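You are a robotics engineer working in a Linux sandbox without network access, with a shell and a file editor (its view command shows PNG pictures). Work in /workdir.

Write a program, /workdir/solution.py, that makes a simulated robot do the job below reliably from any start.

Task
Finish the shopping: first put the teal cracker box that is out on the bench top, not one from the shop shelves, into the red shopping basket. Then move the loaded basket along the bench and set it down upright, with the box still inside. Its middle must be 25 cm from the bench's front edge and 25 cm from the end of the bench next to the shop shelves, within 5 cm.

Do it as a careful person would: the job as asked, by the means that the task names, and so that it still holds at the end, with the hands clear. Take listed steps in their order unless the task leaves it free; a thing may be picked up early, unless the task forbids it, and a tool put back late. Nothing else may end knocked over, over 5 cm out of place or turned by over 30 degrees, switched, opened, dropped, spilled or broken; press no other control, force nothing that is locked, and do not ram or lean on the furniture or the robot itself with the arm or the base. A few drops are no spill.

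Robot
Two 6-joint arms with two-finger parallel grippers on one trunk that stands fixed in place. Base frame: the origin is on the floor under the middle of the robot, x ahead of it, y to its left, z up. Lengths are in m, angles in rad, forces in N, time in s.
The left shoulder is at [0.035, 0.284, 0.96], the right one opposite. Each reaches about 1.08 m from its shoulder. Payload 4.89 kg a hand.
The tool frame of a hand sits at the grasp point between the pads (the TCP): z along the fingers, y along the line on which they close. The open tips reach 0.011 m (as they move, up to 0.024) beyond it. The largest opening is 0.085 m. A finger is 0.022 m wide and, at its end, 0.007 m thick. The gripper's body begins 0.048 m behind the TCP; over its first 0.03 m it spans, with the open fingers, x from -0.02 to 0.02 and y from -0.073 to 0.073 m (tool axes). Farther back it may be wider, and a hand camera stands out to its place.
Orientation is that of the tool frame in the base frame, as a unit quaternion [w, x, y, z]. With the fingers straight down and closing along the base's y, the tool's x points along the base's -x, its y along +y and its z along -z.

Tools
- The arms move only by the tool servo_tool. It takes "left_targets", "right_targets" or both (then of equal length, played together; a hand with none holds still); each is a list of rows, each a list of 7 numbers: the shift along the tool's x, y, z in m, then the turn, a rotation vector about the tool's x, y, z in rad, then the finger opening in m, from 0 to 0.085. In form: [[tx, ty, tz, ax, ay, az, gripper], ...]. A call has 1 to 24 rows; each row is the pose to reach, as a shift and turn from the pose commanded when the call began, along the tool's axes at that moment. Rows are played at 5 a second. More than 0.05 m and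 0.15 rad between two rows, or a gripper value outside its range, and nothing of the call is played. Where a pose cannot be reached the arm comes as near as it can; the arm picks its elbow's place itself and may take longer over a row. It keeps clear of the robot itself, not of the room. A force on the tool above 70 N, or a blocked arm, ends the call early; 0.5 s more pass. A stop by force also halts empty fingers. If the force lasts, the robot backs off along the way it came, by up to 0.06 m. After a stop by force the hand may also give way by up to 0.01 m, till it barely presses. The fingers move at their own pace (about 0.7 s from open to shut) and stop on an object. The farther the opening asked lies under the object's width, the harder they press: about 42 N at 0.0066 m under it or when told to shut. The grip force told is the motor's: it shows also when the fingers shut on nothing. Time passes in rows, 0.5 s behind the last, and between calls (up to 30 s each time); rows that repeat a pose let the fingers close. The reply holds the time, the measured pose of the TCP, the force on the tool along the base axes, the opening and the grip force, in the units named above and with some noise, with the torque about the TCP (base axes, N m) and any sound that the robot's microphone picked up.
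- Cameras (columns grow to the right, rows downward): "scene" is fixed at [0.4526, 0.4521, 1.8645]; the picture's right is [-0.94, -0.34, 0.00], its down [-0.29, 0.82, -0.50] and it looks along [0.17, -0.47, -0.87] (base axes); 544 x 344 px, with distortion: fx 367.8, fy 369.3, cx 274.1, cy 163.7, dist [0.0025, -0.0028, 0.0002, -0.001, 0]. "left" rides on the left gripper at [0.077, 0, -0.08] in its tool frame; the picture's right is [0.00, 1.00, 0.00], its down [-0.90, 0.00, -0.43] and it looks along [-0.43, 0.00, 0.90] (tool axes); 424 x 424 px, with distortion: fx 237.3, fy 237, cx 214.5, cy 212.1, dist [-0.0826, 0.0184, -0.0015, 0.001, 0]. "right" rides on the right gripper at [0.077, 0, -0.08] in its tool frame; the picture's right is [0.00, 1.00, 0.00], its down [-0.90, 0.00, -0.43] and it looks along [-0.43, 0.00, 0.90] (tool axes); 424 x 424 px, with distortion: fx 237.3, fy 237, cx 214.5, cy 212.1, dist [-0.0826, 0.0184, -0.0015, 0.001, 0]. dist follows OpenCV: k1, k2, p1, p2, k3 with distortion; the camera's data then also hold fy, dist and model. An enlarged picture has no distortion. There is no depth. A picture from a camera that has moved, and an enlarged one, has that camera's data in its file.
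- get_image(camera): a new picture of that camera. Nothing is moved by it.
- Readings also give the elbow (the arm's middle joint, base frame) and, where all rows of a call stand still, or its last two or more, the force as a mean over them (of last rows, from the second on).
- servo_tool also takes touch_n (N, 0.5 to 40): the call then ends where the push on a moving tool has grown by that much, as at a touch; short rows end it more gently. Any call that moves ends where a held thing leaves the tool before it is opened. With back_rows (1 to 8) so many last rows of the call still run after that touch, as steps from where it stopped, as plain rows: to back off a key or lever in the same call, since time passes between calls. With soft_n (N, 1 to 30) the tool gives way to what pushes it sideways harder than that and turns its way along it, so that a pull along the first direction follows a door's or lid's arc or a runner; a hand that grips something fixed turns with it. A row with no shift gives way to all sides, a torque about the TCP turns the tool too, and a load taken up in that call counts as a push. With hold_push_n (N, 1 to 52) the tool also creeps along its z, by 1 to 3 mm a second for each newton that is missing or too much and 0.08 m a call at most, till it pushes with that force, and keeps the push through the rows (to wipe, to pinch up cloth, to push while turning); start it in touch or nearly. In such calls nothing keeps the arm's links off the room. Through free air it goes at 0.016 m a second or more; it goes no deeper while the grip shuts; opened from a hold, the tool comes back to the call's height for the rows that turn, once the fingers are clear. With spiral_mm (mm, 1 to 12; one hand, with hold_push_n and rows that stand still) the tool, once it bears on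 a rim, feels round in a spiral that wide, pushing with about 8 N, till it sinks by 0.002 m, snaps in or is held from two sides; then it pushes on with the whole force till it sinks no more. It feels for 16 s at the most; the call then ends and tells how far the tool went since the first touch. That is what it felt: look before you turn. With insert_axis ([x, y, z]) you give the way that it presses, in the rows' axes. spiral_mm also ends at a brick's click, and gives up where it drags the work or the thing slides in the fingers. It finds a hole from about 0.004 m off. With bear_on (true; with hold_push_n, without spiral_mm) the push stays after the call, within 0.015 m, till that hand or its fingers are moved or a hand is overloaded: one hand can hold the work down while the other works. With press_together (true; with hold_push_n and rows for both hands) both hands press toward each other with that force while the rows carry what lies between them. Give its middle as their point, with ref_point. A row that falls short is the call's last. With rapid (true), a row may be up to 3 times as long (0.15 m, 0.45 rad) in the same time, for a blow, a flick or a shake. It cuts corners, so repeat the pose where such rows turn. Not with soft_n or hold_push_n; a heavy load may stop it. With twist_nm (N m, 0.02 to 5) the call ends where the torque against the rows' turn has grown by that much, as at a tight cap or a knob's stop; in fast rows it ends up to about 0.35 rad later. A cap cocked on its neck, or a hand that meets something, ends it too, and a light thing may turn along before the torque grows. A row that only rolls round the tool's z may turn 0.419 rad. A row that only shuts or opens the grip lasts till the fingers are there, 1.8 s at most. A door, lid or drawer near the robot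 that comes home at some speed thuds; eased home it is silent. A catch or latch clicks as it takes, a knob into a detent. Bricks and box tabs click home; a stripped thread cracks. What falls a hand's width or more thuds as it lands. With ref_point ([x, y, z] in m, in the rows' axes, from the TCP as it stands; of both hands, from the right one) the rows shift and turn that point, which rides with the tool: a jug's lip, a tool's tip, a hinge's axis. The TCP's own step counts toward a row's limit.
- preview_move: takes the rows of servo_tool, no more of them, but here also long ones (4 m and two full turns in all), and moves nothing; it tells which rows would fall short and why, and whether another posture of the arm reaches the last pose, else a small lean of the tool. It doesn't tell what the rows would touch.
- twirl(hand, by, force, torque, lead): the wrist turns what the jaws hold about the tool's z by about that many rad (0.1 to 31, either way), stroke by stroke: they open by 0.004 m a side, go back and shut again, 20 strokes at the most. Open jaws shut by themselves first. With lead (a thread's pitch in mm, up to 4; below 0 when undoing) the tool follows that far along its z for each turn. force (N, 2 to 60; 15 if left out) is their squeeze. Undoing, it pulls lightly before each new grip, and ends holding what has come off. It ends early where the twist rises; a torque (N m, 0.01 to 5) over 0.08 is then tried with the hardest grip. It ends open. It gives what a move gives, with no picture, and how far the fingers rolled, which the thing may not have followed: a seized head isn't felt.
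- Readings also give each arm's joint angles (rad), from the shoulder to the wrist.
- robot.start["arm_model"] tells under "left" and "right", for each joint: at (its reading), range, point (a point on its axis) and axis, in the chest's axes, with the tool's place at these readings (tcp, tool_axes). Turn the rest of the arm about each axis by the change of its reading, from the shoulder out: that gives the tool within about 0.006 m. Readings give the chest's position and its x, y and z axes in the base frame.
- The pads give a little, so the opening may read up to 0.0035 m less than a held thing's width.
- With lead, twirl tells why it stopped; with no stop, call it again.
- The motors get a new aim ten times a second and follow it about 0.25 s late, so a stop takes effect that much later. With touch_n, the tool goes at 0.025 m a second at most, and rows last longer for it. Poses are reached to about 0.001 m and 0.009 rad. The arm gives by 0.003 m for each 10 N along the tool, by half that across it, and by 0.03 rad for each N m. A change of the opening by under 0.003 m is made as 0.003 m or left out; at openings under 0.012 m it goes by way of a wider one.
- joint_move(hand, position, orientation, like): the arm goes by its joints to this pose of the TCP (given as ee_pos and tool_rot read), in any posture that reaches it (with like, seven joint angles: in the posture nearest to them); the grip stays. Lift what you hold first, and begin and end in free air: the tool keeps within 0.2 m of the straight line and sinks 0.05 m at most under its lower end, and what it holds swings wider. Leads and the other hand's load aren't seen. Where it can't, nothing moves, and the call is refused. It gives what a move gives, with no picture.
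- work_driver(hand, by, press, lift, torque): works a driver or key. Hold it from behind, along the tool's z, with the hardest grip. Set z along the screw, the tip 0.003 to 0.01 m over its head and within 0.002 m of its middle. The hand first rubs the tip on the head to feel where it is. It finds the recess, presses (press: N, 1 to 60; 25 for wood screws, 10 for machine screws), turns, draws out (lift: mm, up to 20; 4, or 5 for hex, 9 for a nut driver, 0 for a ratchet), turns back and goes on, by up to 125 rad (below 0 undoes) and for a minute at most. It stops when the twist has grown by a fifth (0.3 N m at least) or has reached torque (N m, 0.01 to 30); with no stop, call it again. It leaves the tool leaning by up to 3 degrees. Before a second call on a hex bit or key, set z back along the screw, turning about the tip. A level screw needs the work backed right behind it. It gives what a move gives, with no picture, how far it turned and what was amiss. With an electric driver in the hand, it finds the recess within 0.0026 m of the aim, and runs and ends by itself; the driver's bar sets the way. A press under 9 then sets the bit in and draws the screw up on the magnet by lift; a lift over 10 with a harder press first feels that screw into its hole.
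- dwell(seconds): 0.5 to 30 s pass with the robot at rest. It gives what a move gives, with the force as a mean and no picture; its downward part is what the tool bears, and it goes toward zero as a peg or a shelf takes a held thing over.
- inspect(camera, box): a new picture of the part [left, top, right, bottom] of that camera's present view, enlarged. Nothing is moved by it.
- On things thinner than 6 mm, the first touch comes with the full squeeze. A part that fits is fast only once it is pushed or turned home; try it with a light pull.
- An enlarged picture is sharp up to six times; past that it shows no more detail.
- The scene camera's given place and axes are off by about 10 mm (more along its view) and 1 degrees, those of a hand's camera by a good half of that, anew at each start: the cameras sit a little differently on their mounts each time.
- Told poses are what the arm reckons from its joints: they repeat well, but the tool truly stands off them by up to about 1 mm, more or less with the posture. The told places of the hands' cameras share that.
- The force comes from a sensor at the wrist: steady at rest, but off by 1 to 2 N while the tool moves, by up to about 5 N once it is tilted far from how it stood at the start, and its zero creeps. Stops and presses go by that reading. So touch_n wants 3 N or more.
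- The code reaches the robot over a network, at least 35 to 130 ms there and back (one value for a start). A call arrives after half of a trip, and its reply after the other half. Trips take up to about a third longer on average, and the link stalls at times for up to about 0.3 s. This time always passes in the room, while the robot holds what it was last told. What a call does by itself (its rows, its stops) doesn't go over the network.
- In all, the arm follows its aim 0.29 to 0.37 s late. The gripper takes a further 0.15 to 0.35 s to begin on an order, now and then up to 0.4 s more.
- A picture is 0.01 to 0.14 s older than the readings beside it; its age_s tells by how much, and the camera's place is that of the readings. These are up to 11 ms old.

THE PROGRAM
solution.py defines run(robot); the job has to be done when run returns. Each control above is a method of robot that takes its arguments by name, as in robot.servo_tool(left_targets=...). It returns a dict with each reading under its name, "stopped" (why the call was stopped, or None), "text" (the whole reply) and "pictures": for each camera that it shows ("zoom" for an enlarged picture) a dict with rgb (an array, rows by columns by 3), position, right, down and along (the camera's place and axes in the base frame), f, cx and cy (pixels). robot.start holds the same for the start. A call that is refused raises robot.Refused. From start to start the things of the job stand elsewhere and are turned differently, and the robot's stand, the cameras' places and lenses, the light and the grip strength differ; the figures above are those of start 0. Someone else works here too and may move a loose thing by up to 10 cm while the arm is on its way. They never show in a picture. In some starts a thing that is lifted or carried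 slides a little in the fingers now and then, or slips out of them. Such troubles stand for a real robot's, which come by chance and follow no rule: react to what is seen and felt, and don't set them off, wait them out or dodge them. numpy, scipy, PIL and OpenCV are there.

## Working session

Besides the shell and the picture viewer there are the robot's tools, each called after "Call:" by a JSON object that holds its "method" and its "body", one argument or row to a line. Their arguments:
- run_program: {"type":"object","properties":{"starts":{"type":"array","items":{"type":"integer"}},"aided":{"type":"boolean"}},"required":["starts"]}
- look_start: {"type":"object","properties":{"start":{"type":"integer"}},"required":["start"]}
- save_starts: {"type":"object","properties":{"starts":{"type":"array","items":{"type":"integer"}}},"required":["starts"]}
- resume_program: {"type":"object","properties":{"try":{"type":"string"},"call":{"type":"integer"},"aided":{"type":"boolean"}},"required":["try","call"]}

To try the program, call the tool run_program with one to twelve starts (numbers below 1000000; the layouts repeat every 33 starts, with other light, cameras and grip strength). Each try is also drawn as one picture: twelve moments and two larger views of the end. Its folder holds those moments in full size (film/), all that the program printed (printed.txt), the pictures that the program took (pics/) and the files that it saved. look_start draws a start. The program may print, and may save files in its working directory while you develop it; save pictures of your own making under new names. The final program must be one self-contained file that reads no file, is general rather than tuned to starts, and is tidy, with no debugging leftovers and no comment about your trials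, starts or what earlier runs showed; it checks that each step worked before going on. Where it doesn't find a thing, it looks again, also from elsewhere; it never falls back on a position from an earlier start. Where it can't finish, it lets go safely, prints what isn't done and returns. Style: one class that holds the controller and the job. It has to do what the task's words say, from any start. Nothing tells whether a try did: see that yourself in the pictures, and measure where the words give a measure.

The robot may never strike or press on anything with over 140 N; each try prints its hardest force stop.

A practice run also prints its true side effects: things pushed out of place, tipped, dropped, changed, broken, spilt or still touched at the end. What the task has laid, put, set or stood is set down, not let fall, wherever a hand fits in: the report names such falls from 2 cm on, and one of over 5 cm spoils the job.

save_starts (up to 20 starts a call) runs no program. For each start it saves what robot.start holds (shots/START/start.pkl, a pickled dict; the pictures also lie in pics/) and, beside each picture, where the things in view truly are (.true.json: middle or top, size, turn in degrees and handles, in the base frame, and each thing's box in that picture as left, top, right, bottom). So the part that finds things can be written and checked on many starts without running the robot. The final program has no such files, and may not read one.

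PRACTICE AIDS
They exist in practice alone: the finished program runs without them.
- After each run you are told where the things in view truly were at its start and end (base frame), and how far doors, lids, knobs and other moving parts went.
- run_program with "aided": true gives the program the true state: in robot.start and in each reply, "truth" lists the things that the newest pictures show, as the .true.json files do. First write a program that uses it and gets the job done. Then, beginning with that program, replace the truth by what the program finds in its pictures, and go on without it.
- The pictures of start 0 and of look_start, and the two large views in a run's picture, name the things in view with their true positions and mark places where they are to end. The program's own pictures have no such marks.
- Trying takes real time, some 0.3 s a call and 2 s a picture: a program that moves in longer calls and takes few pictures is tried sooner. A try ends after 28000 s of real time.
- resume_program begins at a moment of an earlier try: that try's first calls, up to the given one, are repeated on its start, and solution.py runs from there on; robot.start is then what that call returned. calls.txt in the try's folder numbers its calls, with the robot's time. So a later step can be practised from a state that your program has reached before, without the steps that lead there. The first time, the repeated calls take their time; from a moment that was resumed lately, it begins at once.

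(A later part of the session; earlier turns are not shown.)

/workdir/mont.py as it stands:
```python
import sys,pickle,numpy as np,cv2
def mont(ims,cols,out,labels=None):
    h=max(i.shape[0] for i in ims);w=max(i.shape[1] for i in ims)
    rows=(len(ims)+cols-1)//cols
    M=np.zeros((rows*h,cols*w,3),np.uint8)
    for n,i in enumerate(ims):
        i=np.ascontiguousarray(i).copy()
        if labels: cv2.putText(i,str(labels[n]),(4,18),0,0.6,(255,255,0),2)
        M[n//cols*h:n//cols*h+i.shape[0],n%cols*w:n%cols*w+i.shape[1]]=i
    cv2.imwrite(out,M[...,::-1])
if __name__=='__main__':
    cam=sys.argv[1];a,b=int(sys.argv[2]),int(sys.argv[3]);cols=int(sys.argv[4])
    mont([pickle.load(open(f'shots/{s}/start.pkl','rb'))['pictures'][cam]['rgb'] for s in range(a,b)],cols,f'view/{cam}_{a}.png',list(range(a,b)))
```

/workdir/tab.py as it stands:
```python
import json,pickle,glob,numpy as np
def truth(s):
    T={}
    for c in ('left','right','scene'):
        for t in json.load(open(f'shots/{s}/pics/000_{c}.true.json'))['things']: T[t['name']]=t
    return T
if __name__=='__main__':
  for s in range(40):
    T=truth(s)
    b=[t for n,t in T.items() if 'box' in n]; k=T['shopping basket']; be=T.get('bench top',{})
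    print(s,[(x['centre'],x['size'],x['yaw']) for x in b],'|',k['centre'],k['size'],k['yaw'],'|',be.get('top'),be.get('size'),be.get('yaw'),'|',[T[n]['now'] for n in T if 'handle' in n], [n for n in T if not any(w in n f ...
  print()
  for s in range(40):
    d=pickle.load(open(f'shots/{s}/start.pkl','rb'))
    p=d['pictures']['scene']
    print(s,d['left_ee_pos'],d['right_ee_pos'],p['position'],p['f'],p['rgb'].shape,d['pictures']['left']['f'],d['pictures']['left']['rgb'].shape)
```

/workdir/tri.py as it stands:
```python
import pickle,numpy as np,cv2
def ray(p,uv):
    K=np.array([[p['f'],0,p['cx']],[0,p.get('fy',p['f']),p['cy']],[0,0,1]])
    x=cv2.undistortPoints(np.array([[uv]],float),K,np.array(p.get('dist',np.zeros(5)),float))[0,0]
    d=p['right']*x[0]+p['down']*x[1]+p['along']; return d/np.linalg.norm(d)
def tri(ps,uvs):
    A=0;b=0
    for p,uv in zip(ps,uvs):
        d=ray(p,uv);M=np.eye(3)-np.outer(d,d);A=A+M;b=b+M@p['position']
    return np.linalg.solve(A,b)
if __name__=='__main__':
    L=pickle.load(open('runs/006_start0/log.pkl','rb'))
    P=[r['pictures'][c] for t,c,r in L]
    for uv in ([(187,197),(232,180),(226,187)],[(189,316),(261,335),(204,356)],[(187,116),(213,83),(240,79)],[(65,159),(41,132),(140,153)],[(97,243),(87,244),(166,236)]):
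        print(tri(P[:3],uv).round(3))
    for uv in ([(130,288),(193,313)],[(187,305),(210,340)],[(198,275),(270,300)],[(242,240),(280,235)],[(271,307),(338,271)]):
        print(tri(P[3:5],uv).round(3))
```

View /workdir/view/m.png

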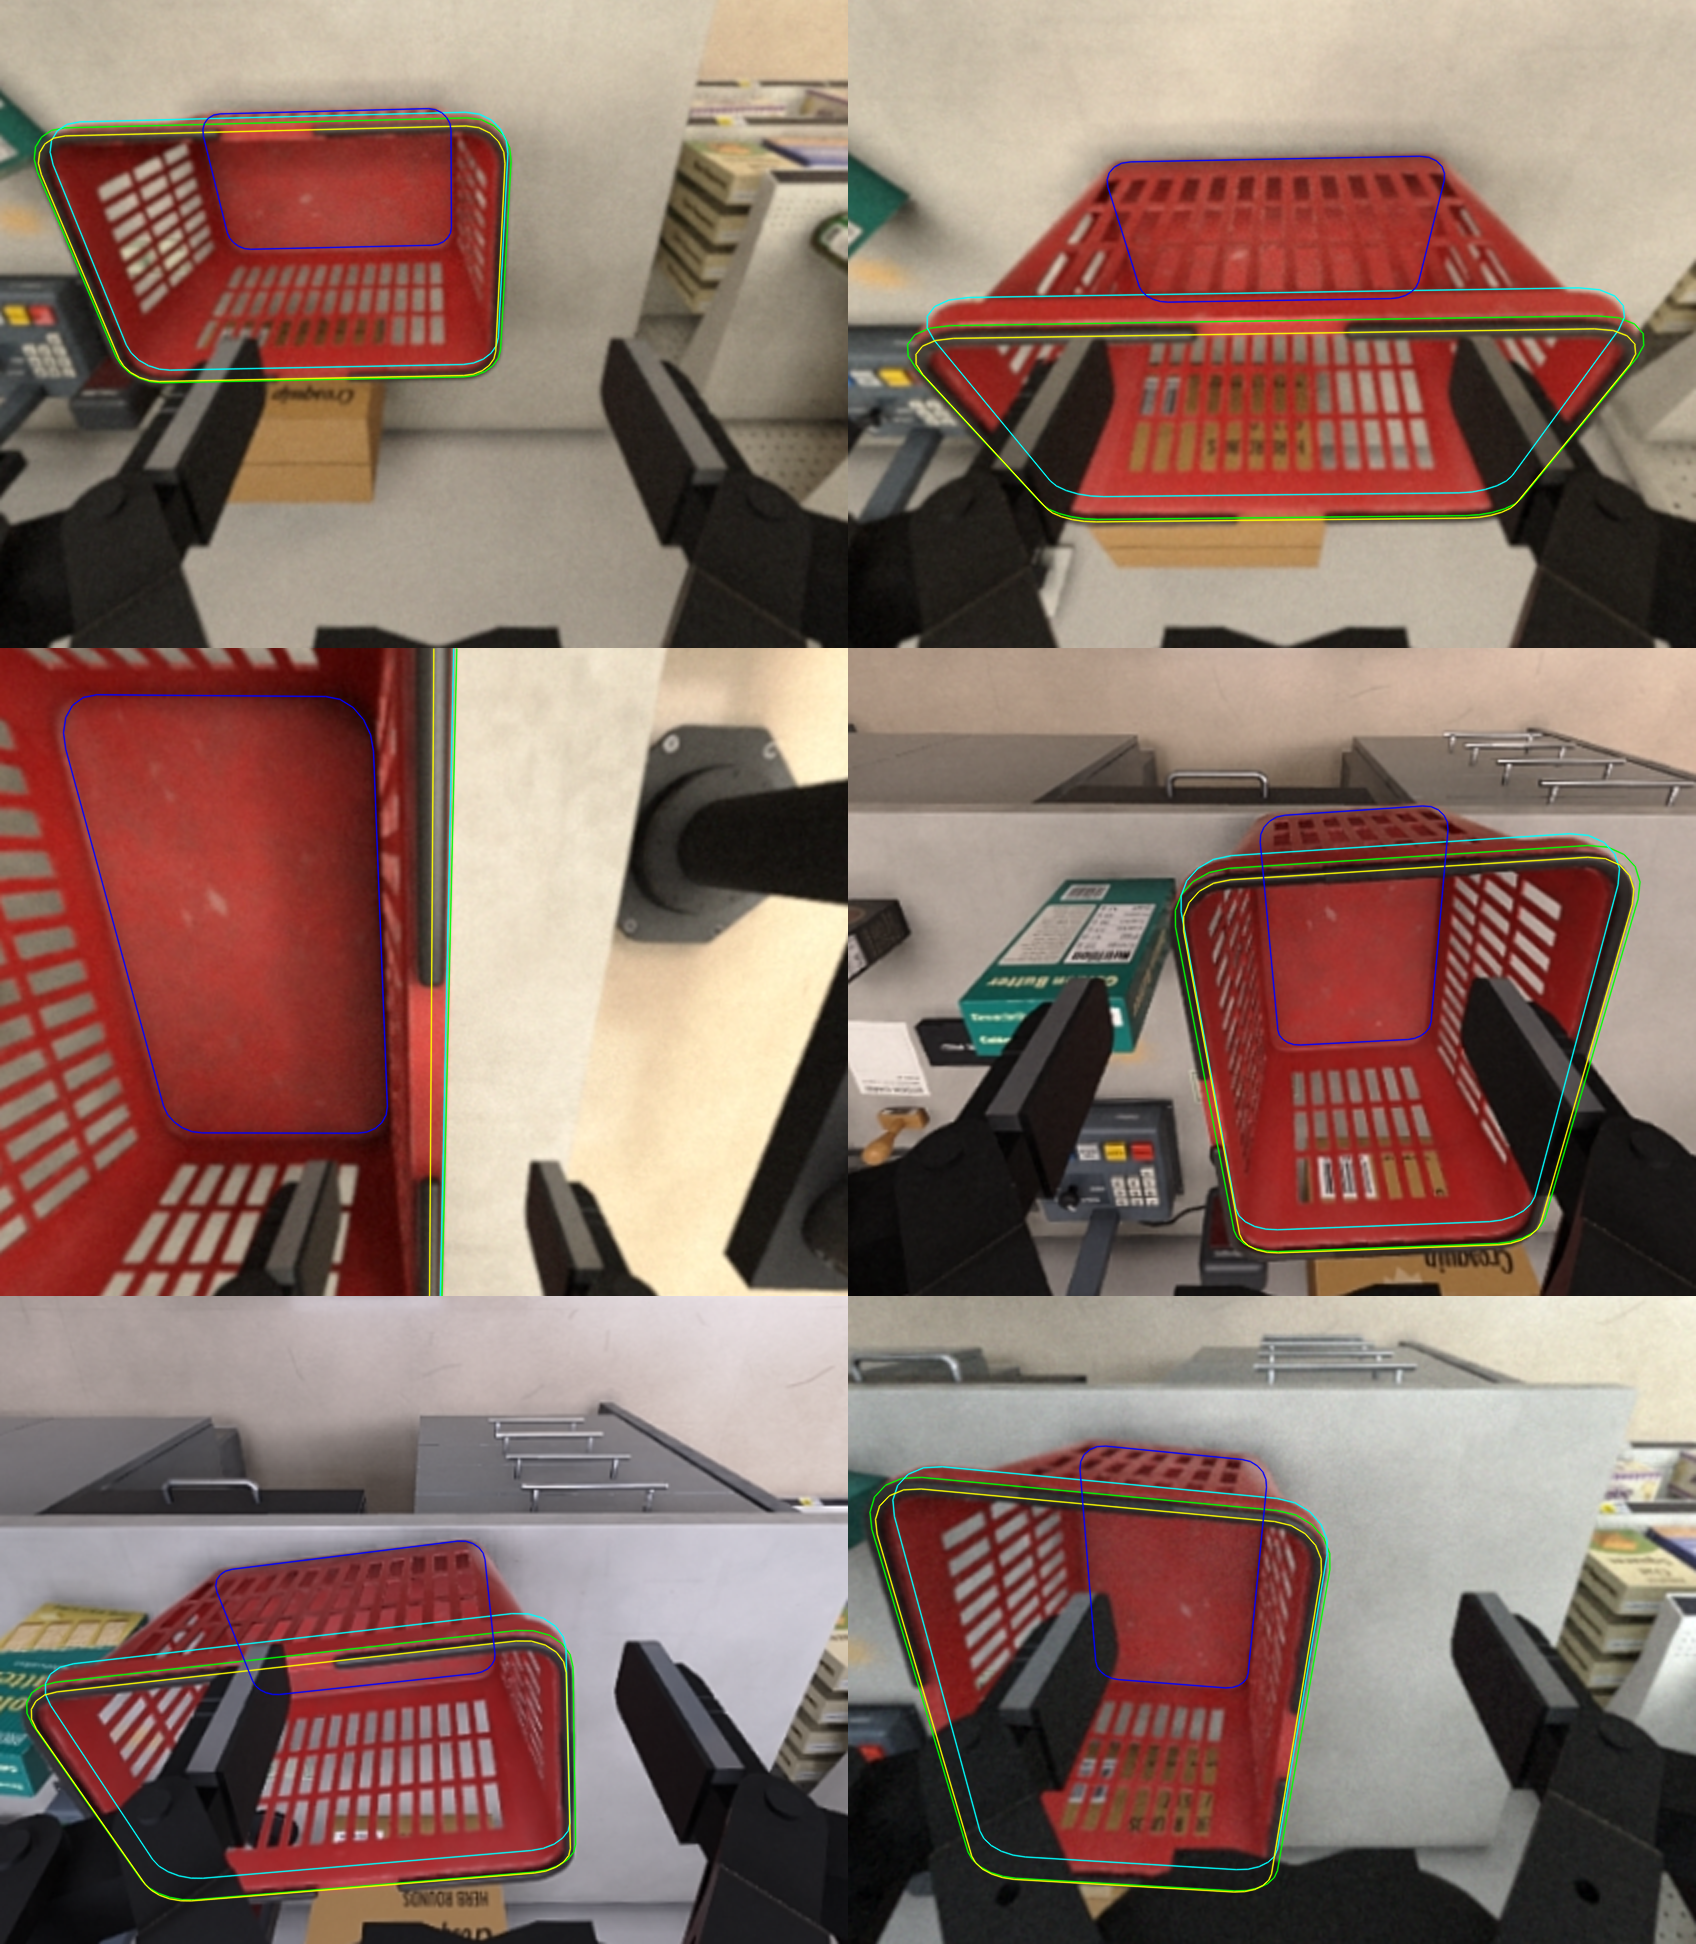

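```bash
cd /workdir; cat > dev/p0_head.py <<'E'
"""Put the teal cracker box into the red basket, then carry the basket to the end of the bench."""
from collections import namedtuple
from itertools import product

import cv2
import numpy as np
from scipy.ndimage import map_coordinates
from scipy.optimize import least_squares
from scipy.spatial.transform import Rotation

HANDS = ("left", "right")
AHEAD, LEFT, UP = np.eye(3)

# The things of the job, in metres. A thing's frame has x along its length and z upward.
BENCH_Z = 0.86
BOX = np.array([0.127, 0.056, 0.212])
BASKET_HEIGHT = 0.23
BASKET_FLOOR = 0.007
RIM = np.array([0.215, 0.150])          # half sizes of the rim's outside
RIM_MIDDLE = RIM - 0.0065
RIM_CORNER = 0.045
FOOT = np.array([0.172, 0.107])         # half sizes of the basket's underside
WALL_LEAN = np.radians(8)
HANDLE_TOP = BASKET_HEIGHT + 0.010      # the handles lie folded on the rim
GOAL_INSET = 0.25

# The hand.
OPEN = 0.085
CAMERA_PLACE = np.array([0.0768, 0.0, -0.0803])
CAMERA_AXES = np.array([[0.0, 1.0, 0.0], [-0.9024, 0.0, -0.4309], [-0.4309, 0.0, 0.9024]]).T
HAND_BALLS = np.array([                 # x, y, z, radius in the tool frame
    [0, 0, -0.26, 0.05], [0, 0, -0.19, 0.046], [0, 0, -0.145, 0.042], [0, 0, -0.11, 0.04],
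    [0.082, 0, -0.088, 0.028],
    [0, 0.052, -0.068, 0.022], [0, -0.052, -0.068, 0.022],
    [0, 0.05, -0.03, 0.016], [0, -0.05, -0.03, 0.016], [0, 0.046, 0, 0.014], [0, -0.046, 0, 0.014]])
FINGER_BALLS = 6

Limb = namedtuple("Limb", "base upper fore offset wrist hand limits")
View = namedtuple("View", "rgb place axes focal centre free")


class Trouble(Exception):
    """The job cannot be carried on."""


# ---------------------------------------------------------------- geometry

def unit(v):
    return v / np.linalg.norm(v, axis=-1, keepdims=True)


def dot(a, b):
    return np.sum(a * b, axis=-1)


def frame(place=(0, 0, 0), turn=(0, 0, 0)):
    """Poses (4 x 4) from places and rotation vectors."""
    place, turn = np.broadcast_arrays(np.asarray(place, float), np.asarray(turn, float))
    pose = np.tile(np.eye(4), place.shape[:-1] + (1, 1))
    pose[..., :3, :3] = Rotation.from_rotvec(turn.reshape(-1, 3).copy()).as_matrix().reshape(turn.shape + (3,))
    pose[..., :3, 3] = place
    return pose


def aimed(place, z, x):
    """Poses with the given z axis and the x axis nearest to the given one."""
    place, z, x = np.broadcast_arrays(np.asarray(place, float), unit(z), x)
    x = unit(x - z * dot(x, z)[..., None])
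    pose = frame(place)
    pose[..., :3, :3] = np.stack([x, np.cross(z, x), z], axis=-1)
    return pose


def level(x, y, z, yaw):
    return frame(np.stack(np.broadcast_arrays(x, y, z), axis=-1), np.multiply.outer(yaw, UP))


def yaw_of(pose):
    return np.arctan2(pose[..., 1, 0], pose[..., 0, 0])


def placed(pose, points):
    return points @ np.swapaxes(pose[..., :3, :3], -1, -2) + pose[..., None, :3, 3]


def raised(pose, height):
    return frame(UP * height) @ pose


def offset_to(start, end):
    """Shift and rotation vector, in the axes of start, that lead to end."""
    step = np.linalg.inv(start) @ end
    return step[..., :3, 3], Rotation.from_matrix(step[..., :3, :3]).as_rotvec()


def apart(a, b):
    return [np.linalg.norm(part) for part in offset_to(a, b)]


def straight(start, end, shares):
    shift, turn = offset_to(start, end)
    return start @ frame(np.outer(shares, shift), np.outer(shares, turn))


def eased(rows):
    """Shares of a way for rows that begin and end gently; the longest is 1.5 times the mean."""
    t = np.arange(1, rows + 1) / rows
    return t * t * (3 - 2 * t)


def grid(*axes):
    return [g.ravel() for g in np.meshgrid(*axes, indexing="ij")]


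def ring(half, corner, height, steps=5):
    """Points round a level rectangle with rounded corners."""
    points = []
    for k, signs in enumerate([(1, 1), (-1, 1), (-1, -1), (1, -1)]):
        for a in (k + np.linspace(0, 1, steps)) * np.pi / 2:
            points.append([*((half - corner) * signs + corner * np.array([np.cos(a), np.sin(a)])), height])
    return np.array(points)


def rim_distance(points):
    """Signed level distance from the middle of the rim, for points in the basket's frame."""
    over = np.abs(points[..., :2]) - (RIM_MIDDLE - RIM_CORNER)
    return np.linalg.norm(np.maximum(over, 0), axis=-1) + np.minimum(over.max(axis=-1), 0) - RIM_CORNER


BOX_CORNERS = np.array(list(product((-0.5, 0.5), repeat=3))) * BOX
BASKET_OUTLINE = np.vstack([ring(RIM, RIM_CORNER, BASKET_HEIGHT), ring(RIM, RIM_CORNER, BASKET_HEIGHT - 0.02),
                            ring(FOOT, 0.025, 0.002)])


# ---------------------------------------------------------------- kinematics

def limb_from(model, chest):
    """Link lengths and joint limits of an arm with three parallel joints."""
    points, across = np.array(model["point"]) + chest, unit(np.array(model["axis"][1]))

    def length(v):
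        return np.linalg.norm(v - across * dot(v, across))

    return Limb(base=points[0], upper=length(points[3] - points[1]), fore=length(points[4] - points[3]),
                offset=dot(points[5] - points[0], across), wrist=dot(points[6] - points[5], unit(
                    np.array(model["axis"][5]))).__abs__(),
                hand=dot(np.array(model["tcp"]) + chest - points[5], np.array(model["tool_axes"][2])),
                limits=np.array([[-1.4, 1.4], model["range"][1], model["range"][3], [-0.1, 3.4], [-1.15, 1.15],
                                 np.array(model["range"][6]) * 0.975]))


def joints_for(limb, pose):
    """Elbow-up joint angles (heading, shoulder, elbow, pitch, swing, roll) and the reach to spare."""
    x, z = pose[..., :3, 0], pose[..., :3, 2]
    centre = pose[..., :3, 3] - limb.hand * z - limb.base
    radius = np.maximum(np.hypot(centre[..., 0], centre[..., 1]), abs(limb.offset))
    heading = np.arctan2(centre[..., 1], centre[..., 0]) - np.arcsin(limb.offset / radius)
    forward = np.stack([np.cos(heading), np.sin(heading), 0 * heading], axis=-1)
    across = np.cross(UP, forward)
    tilt = np.arctan2(-dot(z, forward), -z[..., 2])
    link = np.cos(tilt)[..., None] * forward - np.sin(tilt)[..., None] * UP
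    wrist = centre - limb.wrist * link
    out, high = dot(wrist, forward), wrist[..., 2]
    span = np.hypot(out, high)
    elbow = np.arccos(np.clip((span**2 - limb.upper**2 - limb.fore**2) / (2 * limb.upper * limb.fore), -1, 1))
    shoulder = np.arctan2(out, high) - np.arctan2(limb.fore * np.sin(elbow), limb.upper + limb.fore * np.cos(elbow))
    joints = np.stack([heading, shoulder, elbow, shoulder + elbow - tilt, np.arcsin(np.clip(dot(z, across), -1, 1)),
                       np.arctan2(-dot(x, np.cross(z, link)), -dot(x, link))], axis=-1)
    allowed = np.all((joints >= limb.limits[:, 0]) & (joints <= limb.limits[:, 1]), axis=-1)
    return joints, np.where(allowed, limb.upper + limb.fore - span, -1.0)


def arm_at(limb, joints):
    """The tool's pose, and balls (middles, radii) that cover the arm from the shoulder to the fingers."""
    heading, shoulder, elbow, pitch, swing, roll = np.moveaxis(joints, -1, 0)[..., None]
    forward = np.cos(heading) * AHEAD + np.sin(heading) * LEFT
    across = np.cross(UP, forward)

    def leaning(angle):
        return np.sin(angle) * forward + np.cos(angle) * UP

    tilt = shoulder + elbow - pitch
    upper, fore, link = limb.upper * leaning(shoulder), limb.fore * leaning(shoulder + elbow), leaning(tilt + np.pi / 2)
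    side, wrist = limb.offset * across, limb.base + upper + fore
    z = np.sin(swing) * across - np.cos(swing) * leaning(tilt)
    pose = aimed(wrist + side + limb.wrist * link + limb.hand * z, z,
                 -np.cos(roll) * link - np.sin(roll) * np.cross(z, link))
    balls = [(limb.base + side + t * upper, 0.07) for t in (0.5, 0.75, 1.0)]
    balls += [(limb.base + upper + t * fore, 0.05) for t in np.linspace(0, 0.85, 7)]
    balls += [(wrist + t * side, 0.05) for t in (-0.12, 0.45)] + [(wrist + side + t * link, 0.05) for t in (-0.02, 0.04)]
    middles = np.concatenate([np.stack([b[0] for b in balls], axis=-2), placed(pose, HAND_BALLS[:, :3])], axis=-2)
    return pose, middles, np.concatenate([[b[1] for b in balls], HAND_BALLS[:, 3]])


def gap_between(first, second):
    """Least gap between two sets of balls."""
    (a, a_radii), (b, b_radii) = first, second
    gaps = np.linalg.norm(a[..., :, None, :] - b[..., None, :, :], axis=-1) - a_radii[:, None] - b_radii
    return gaps.min(axis=(-1, -2))

E
cat > tk.py <<'E'
exec(open('dev/p0_head.py').read())
import pickle
d=pickle.load(open('shots/0/start.pkl','rb'))
L={h:limb_from(d['arm_model'][h],np.array(d['chest position'])) for h in HANDS}
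print(L)
for t,c,r in pickle.load(open('runs/006_start0/log.pkl','rb')):
    p=r['pictures'][c]; R=np.column_stack([p['right'],p['down'],p['along']])@CAMERA_AXES.T
    T=np.eye(4);T[:3,:3]=R;T[:3,3]=p['position']-R@CAMERA_PLACE
    q,s=joints_for(L[c],T); print(c,q.round(3),s.round(3),np.round(apart(arm_at(L[c],q)[0],T),5))
for h in HANDS:
    w,x,y,z=d[h+'_tool_rot'];T=frame(d[h+'_ee_pos'],Rotation.from_quat([x,y,z,w]).as_rotvec());print(joints_for(L[h],T),d[h+'_joint angles'])
E
python tk.py
```

```text
{'left': Limb(base=array([0.0598, 0.4201, 0.96  ]), upper=np.float64(0.4249928362730863), fore=np.float64(0.39198275472196786), offset=np.float64(-0.13404068450191547), wrist=np.float64(0.09999235810976345), hand=np.float64(0.24208133999999998), limits=array([[-1.4       ,  1.4       ],
       [-1.65806   ,  1.95477   ],
       [ 0.03491   ,  2.86234   ],
       [-0.1       ,  3.4       ],
       [-1.15      ,  1.15      ],
       [-2.97797175,  2.97797175]])), 'right': Limb(base=array([ 0.0598, -0.4199,  0.96  ]), upper=np.float64(0.42497493739618797), fore=np.float64(0.3921041298953382), offset=np.float64(0.1339608709643218), wrist=np.float64(0.10006855240484239), hand=np.float64(0.24207092), limits=array([[-1.4       ,  1.4       ],
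       [-1.65806   ,  1.95477   ],
       [ 0.03491   ,  2.86234   ],
       [-0.1       ,  3.4       ],
       [-1.15      ,  1.15      ],
       [-2.97797175,  2.97797175]]))}
left [-0.126 -0.307  1.275  1.32   0.662 -0.93 ] 0.16 [2.e-05 7.e-05]
left [-0.081  0.309  0.769  1.254  0.747 -1.098] 0.06 [1.e-05 2.e-05]
left [ 1.046 -0.573  1.787  1.895 -0.482  0.348] 0.304 [1.e-05 2.e-05]
right [ 0.304 -0.04   1.186  1.437 -0.3    0.221] 0.139 [0.e+00 7.e-05]
right [-0.832  0.017  1.194  1.068  0.523 -0.803] 0.141 [1.e-05 5.e-05]
right [-0.271  0.67   0.082  0.542 -0.037 -0.262] 0.001 [2.e-05 4.e-05]
(array([-1.83216896e-01, -1.66865555e-01,  1.36234602e+00,  1.19351394e+00,
       -3.64386773e-04, -1.83216538e-01]), array(0.18198037)) [0.183, -0.168, 0.0, 1.363, 1.194, 1.571, 0.183]
(array([ 3.95198968e-01, -2.01160033e-01,  1.38913723e+00,  1.18797719e+00,
       -4.71479010e-17,  3.95198968e-01]), array(0.18894036)) [0.396, -0.201, 0.0, 1.389, 1.189, 1.571, 0.396]
```

```bash
cd /workdir; cat > t2.py <<'E'
from tri import *
from tab import truth
def on(s,uv,z=0.86):
    p=pickle.load(open(f'shots/{s}/start.pkl','rb'))['pictures']['scene'];d=ray(p,uv);X=p['position']+d*(z-p['position'][2])/d[2]
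    b=truth(s)['bench top']['top'];return (X-[b[0]-.401,b[1]+.975,0.86]).round(3)
print('carton',on(12,(133,257)),on(12,(146,200)),on(7,(156,297)),on(19,(163,294)),on(18,(143,268)),on(2,(210,69)),on(2,(300,67)))
for z in (1.02,1.04,1.06,1.08): print(z,on(12,(117,226),z),on(12,(134,140),z),on(2,(195,15),z))
print('scanner',on(2,(340,74)),'till',on(2,(370,92)),on(2,(455,93)))
E
python t2.py; python mont.py scene 24 33 3
```

```text
carton [ 0.546 -0.45   0.   ] [ 0.538 -0.648  0.   ] [ 0.545 -0.46  -0.   ] [ 0.541 -0.41   0.   ] [ 0.541 -0.451  0.   ] [ 0.518 -0.432 -0.   ] [ 0.524 -0.69  -0.   ]
1.02 [ 0.538 -0.466  0.16 ] [ 0.548 -0.772  0.16 ] [ 0.574 -0.41   0.16 ]
1.04 [ 0.529 -0.455  0.18 ] [ 0.539 -0.753  0.18 ] [ 0.556 -0.414  0.18 ]
1.06 [ 0.519 -0.443  0.2  ] [ 0.529 -0.734  0.2  ] [ 0.539 -0.418  0.2  ]
1.08 [ 0.51  -0.432  0.22 ] [ 0.519 -0.715  0.22 ] [ 0.521 -0.422  0.22 ]
scanner [ 0.5   -0.803 -0.   ] till [ 0.44  -0.884 -0.   ] [ 0.436 -1.122 -0.   ]
```

View /workdir/view/scene_24.png

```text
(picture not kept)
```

```bash
cd /workdir; ls . dev runs; wc -l dev/*
```

```text
.:
cal.npy
dev
fing.py
mont.py
pics
runmont.py
runs
shape.py
shape2.py
shots
solution.py
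start0
t2.py
tab.py
tk.py
tri.py
view

dev:
base.py
e1.py
e2.py
e3.py
p0_head.py

runs:
002_start1
004_start0
005_start0
006_start0
   65 dev/base.py
   14 dev/e1.py
   22 dev/e2.py
   10 dev/e3.py
  200 dev/p0_head.py
  311 total
```

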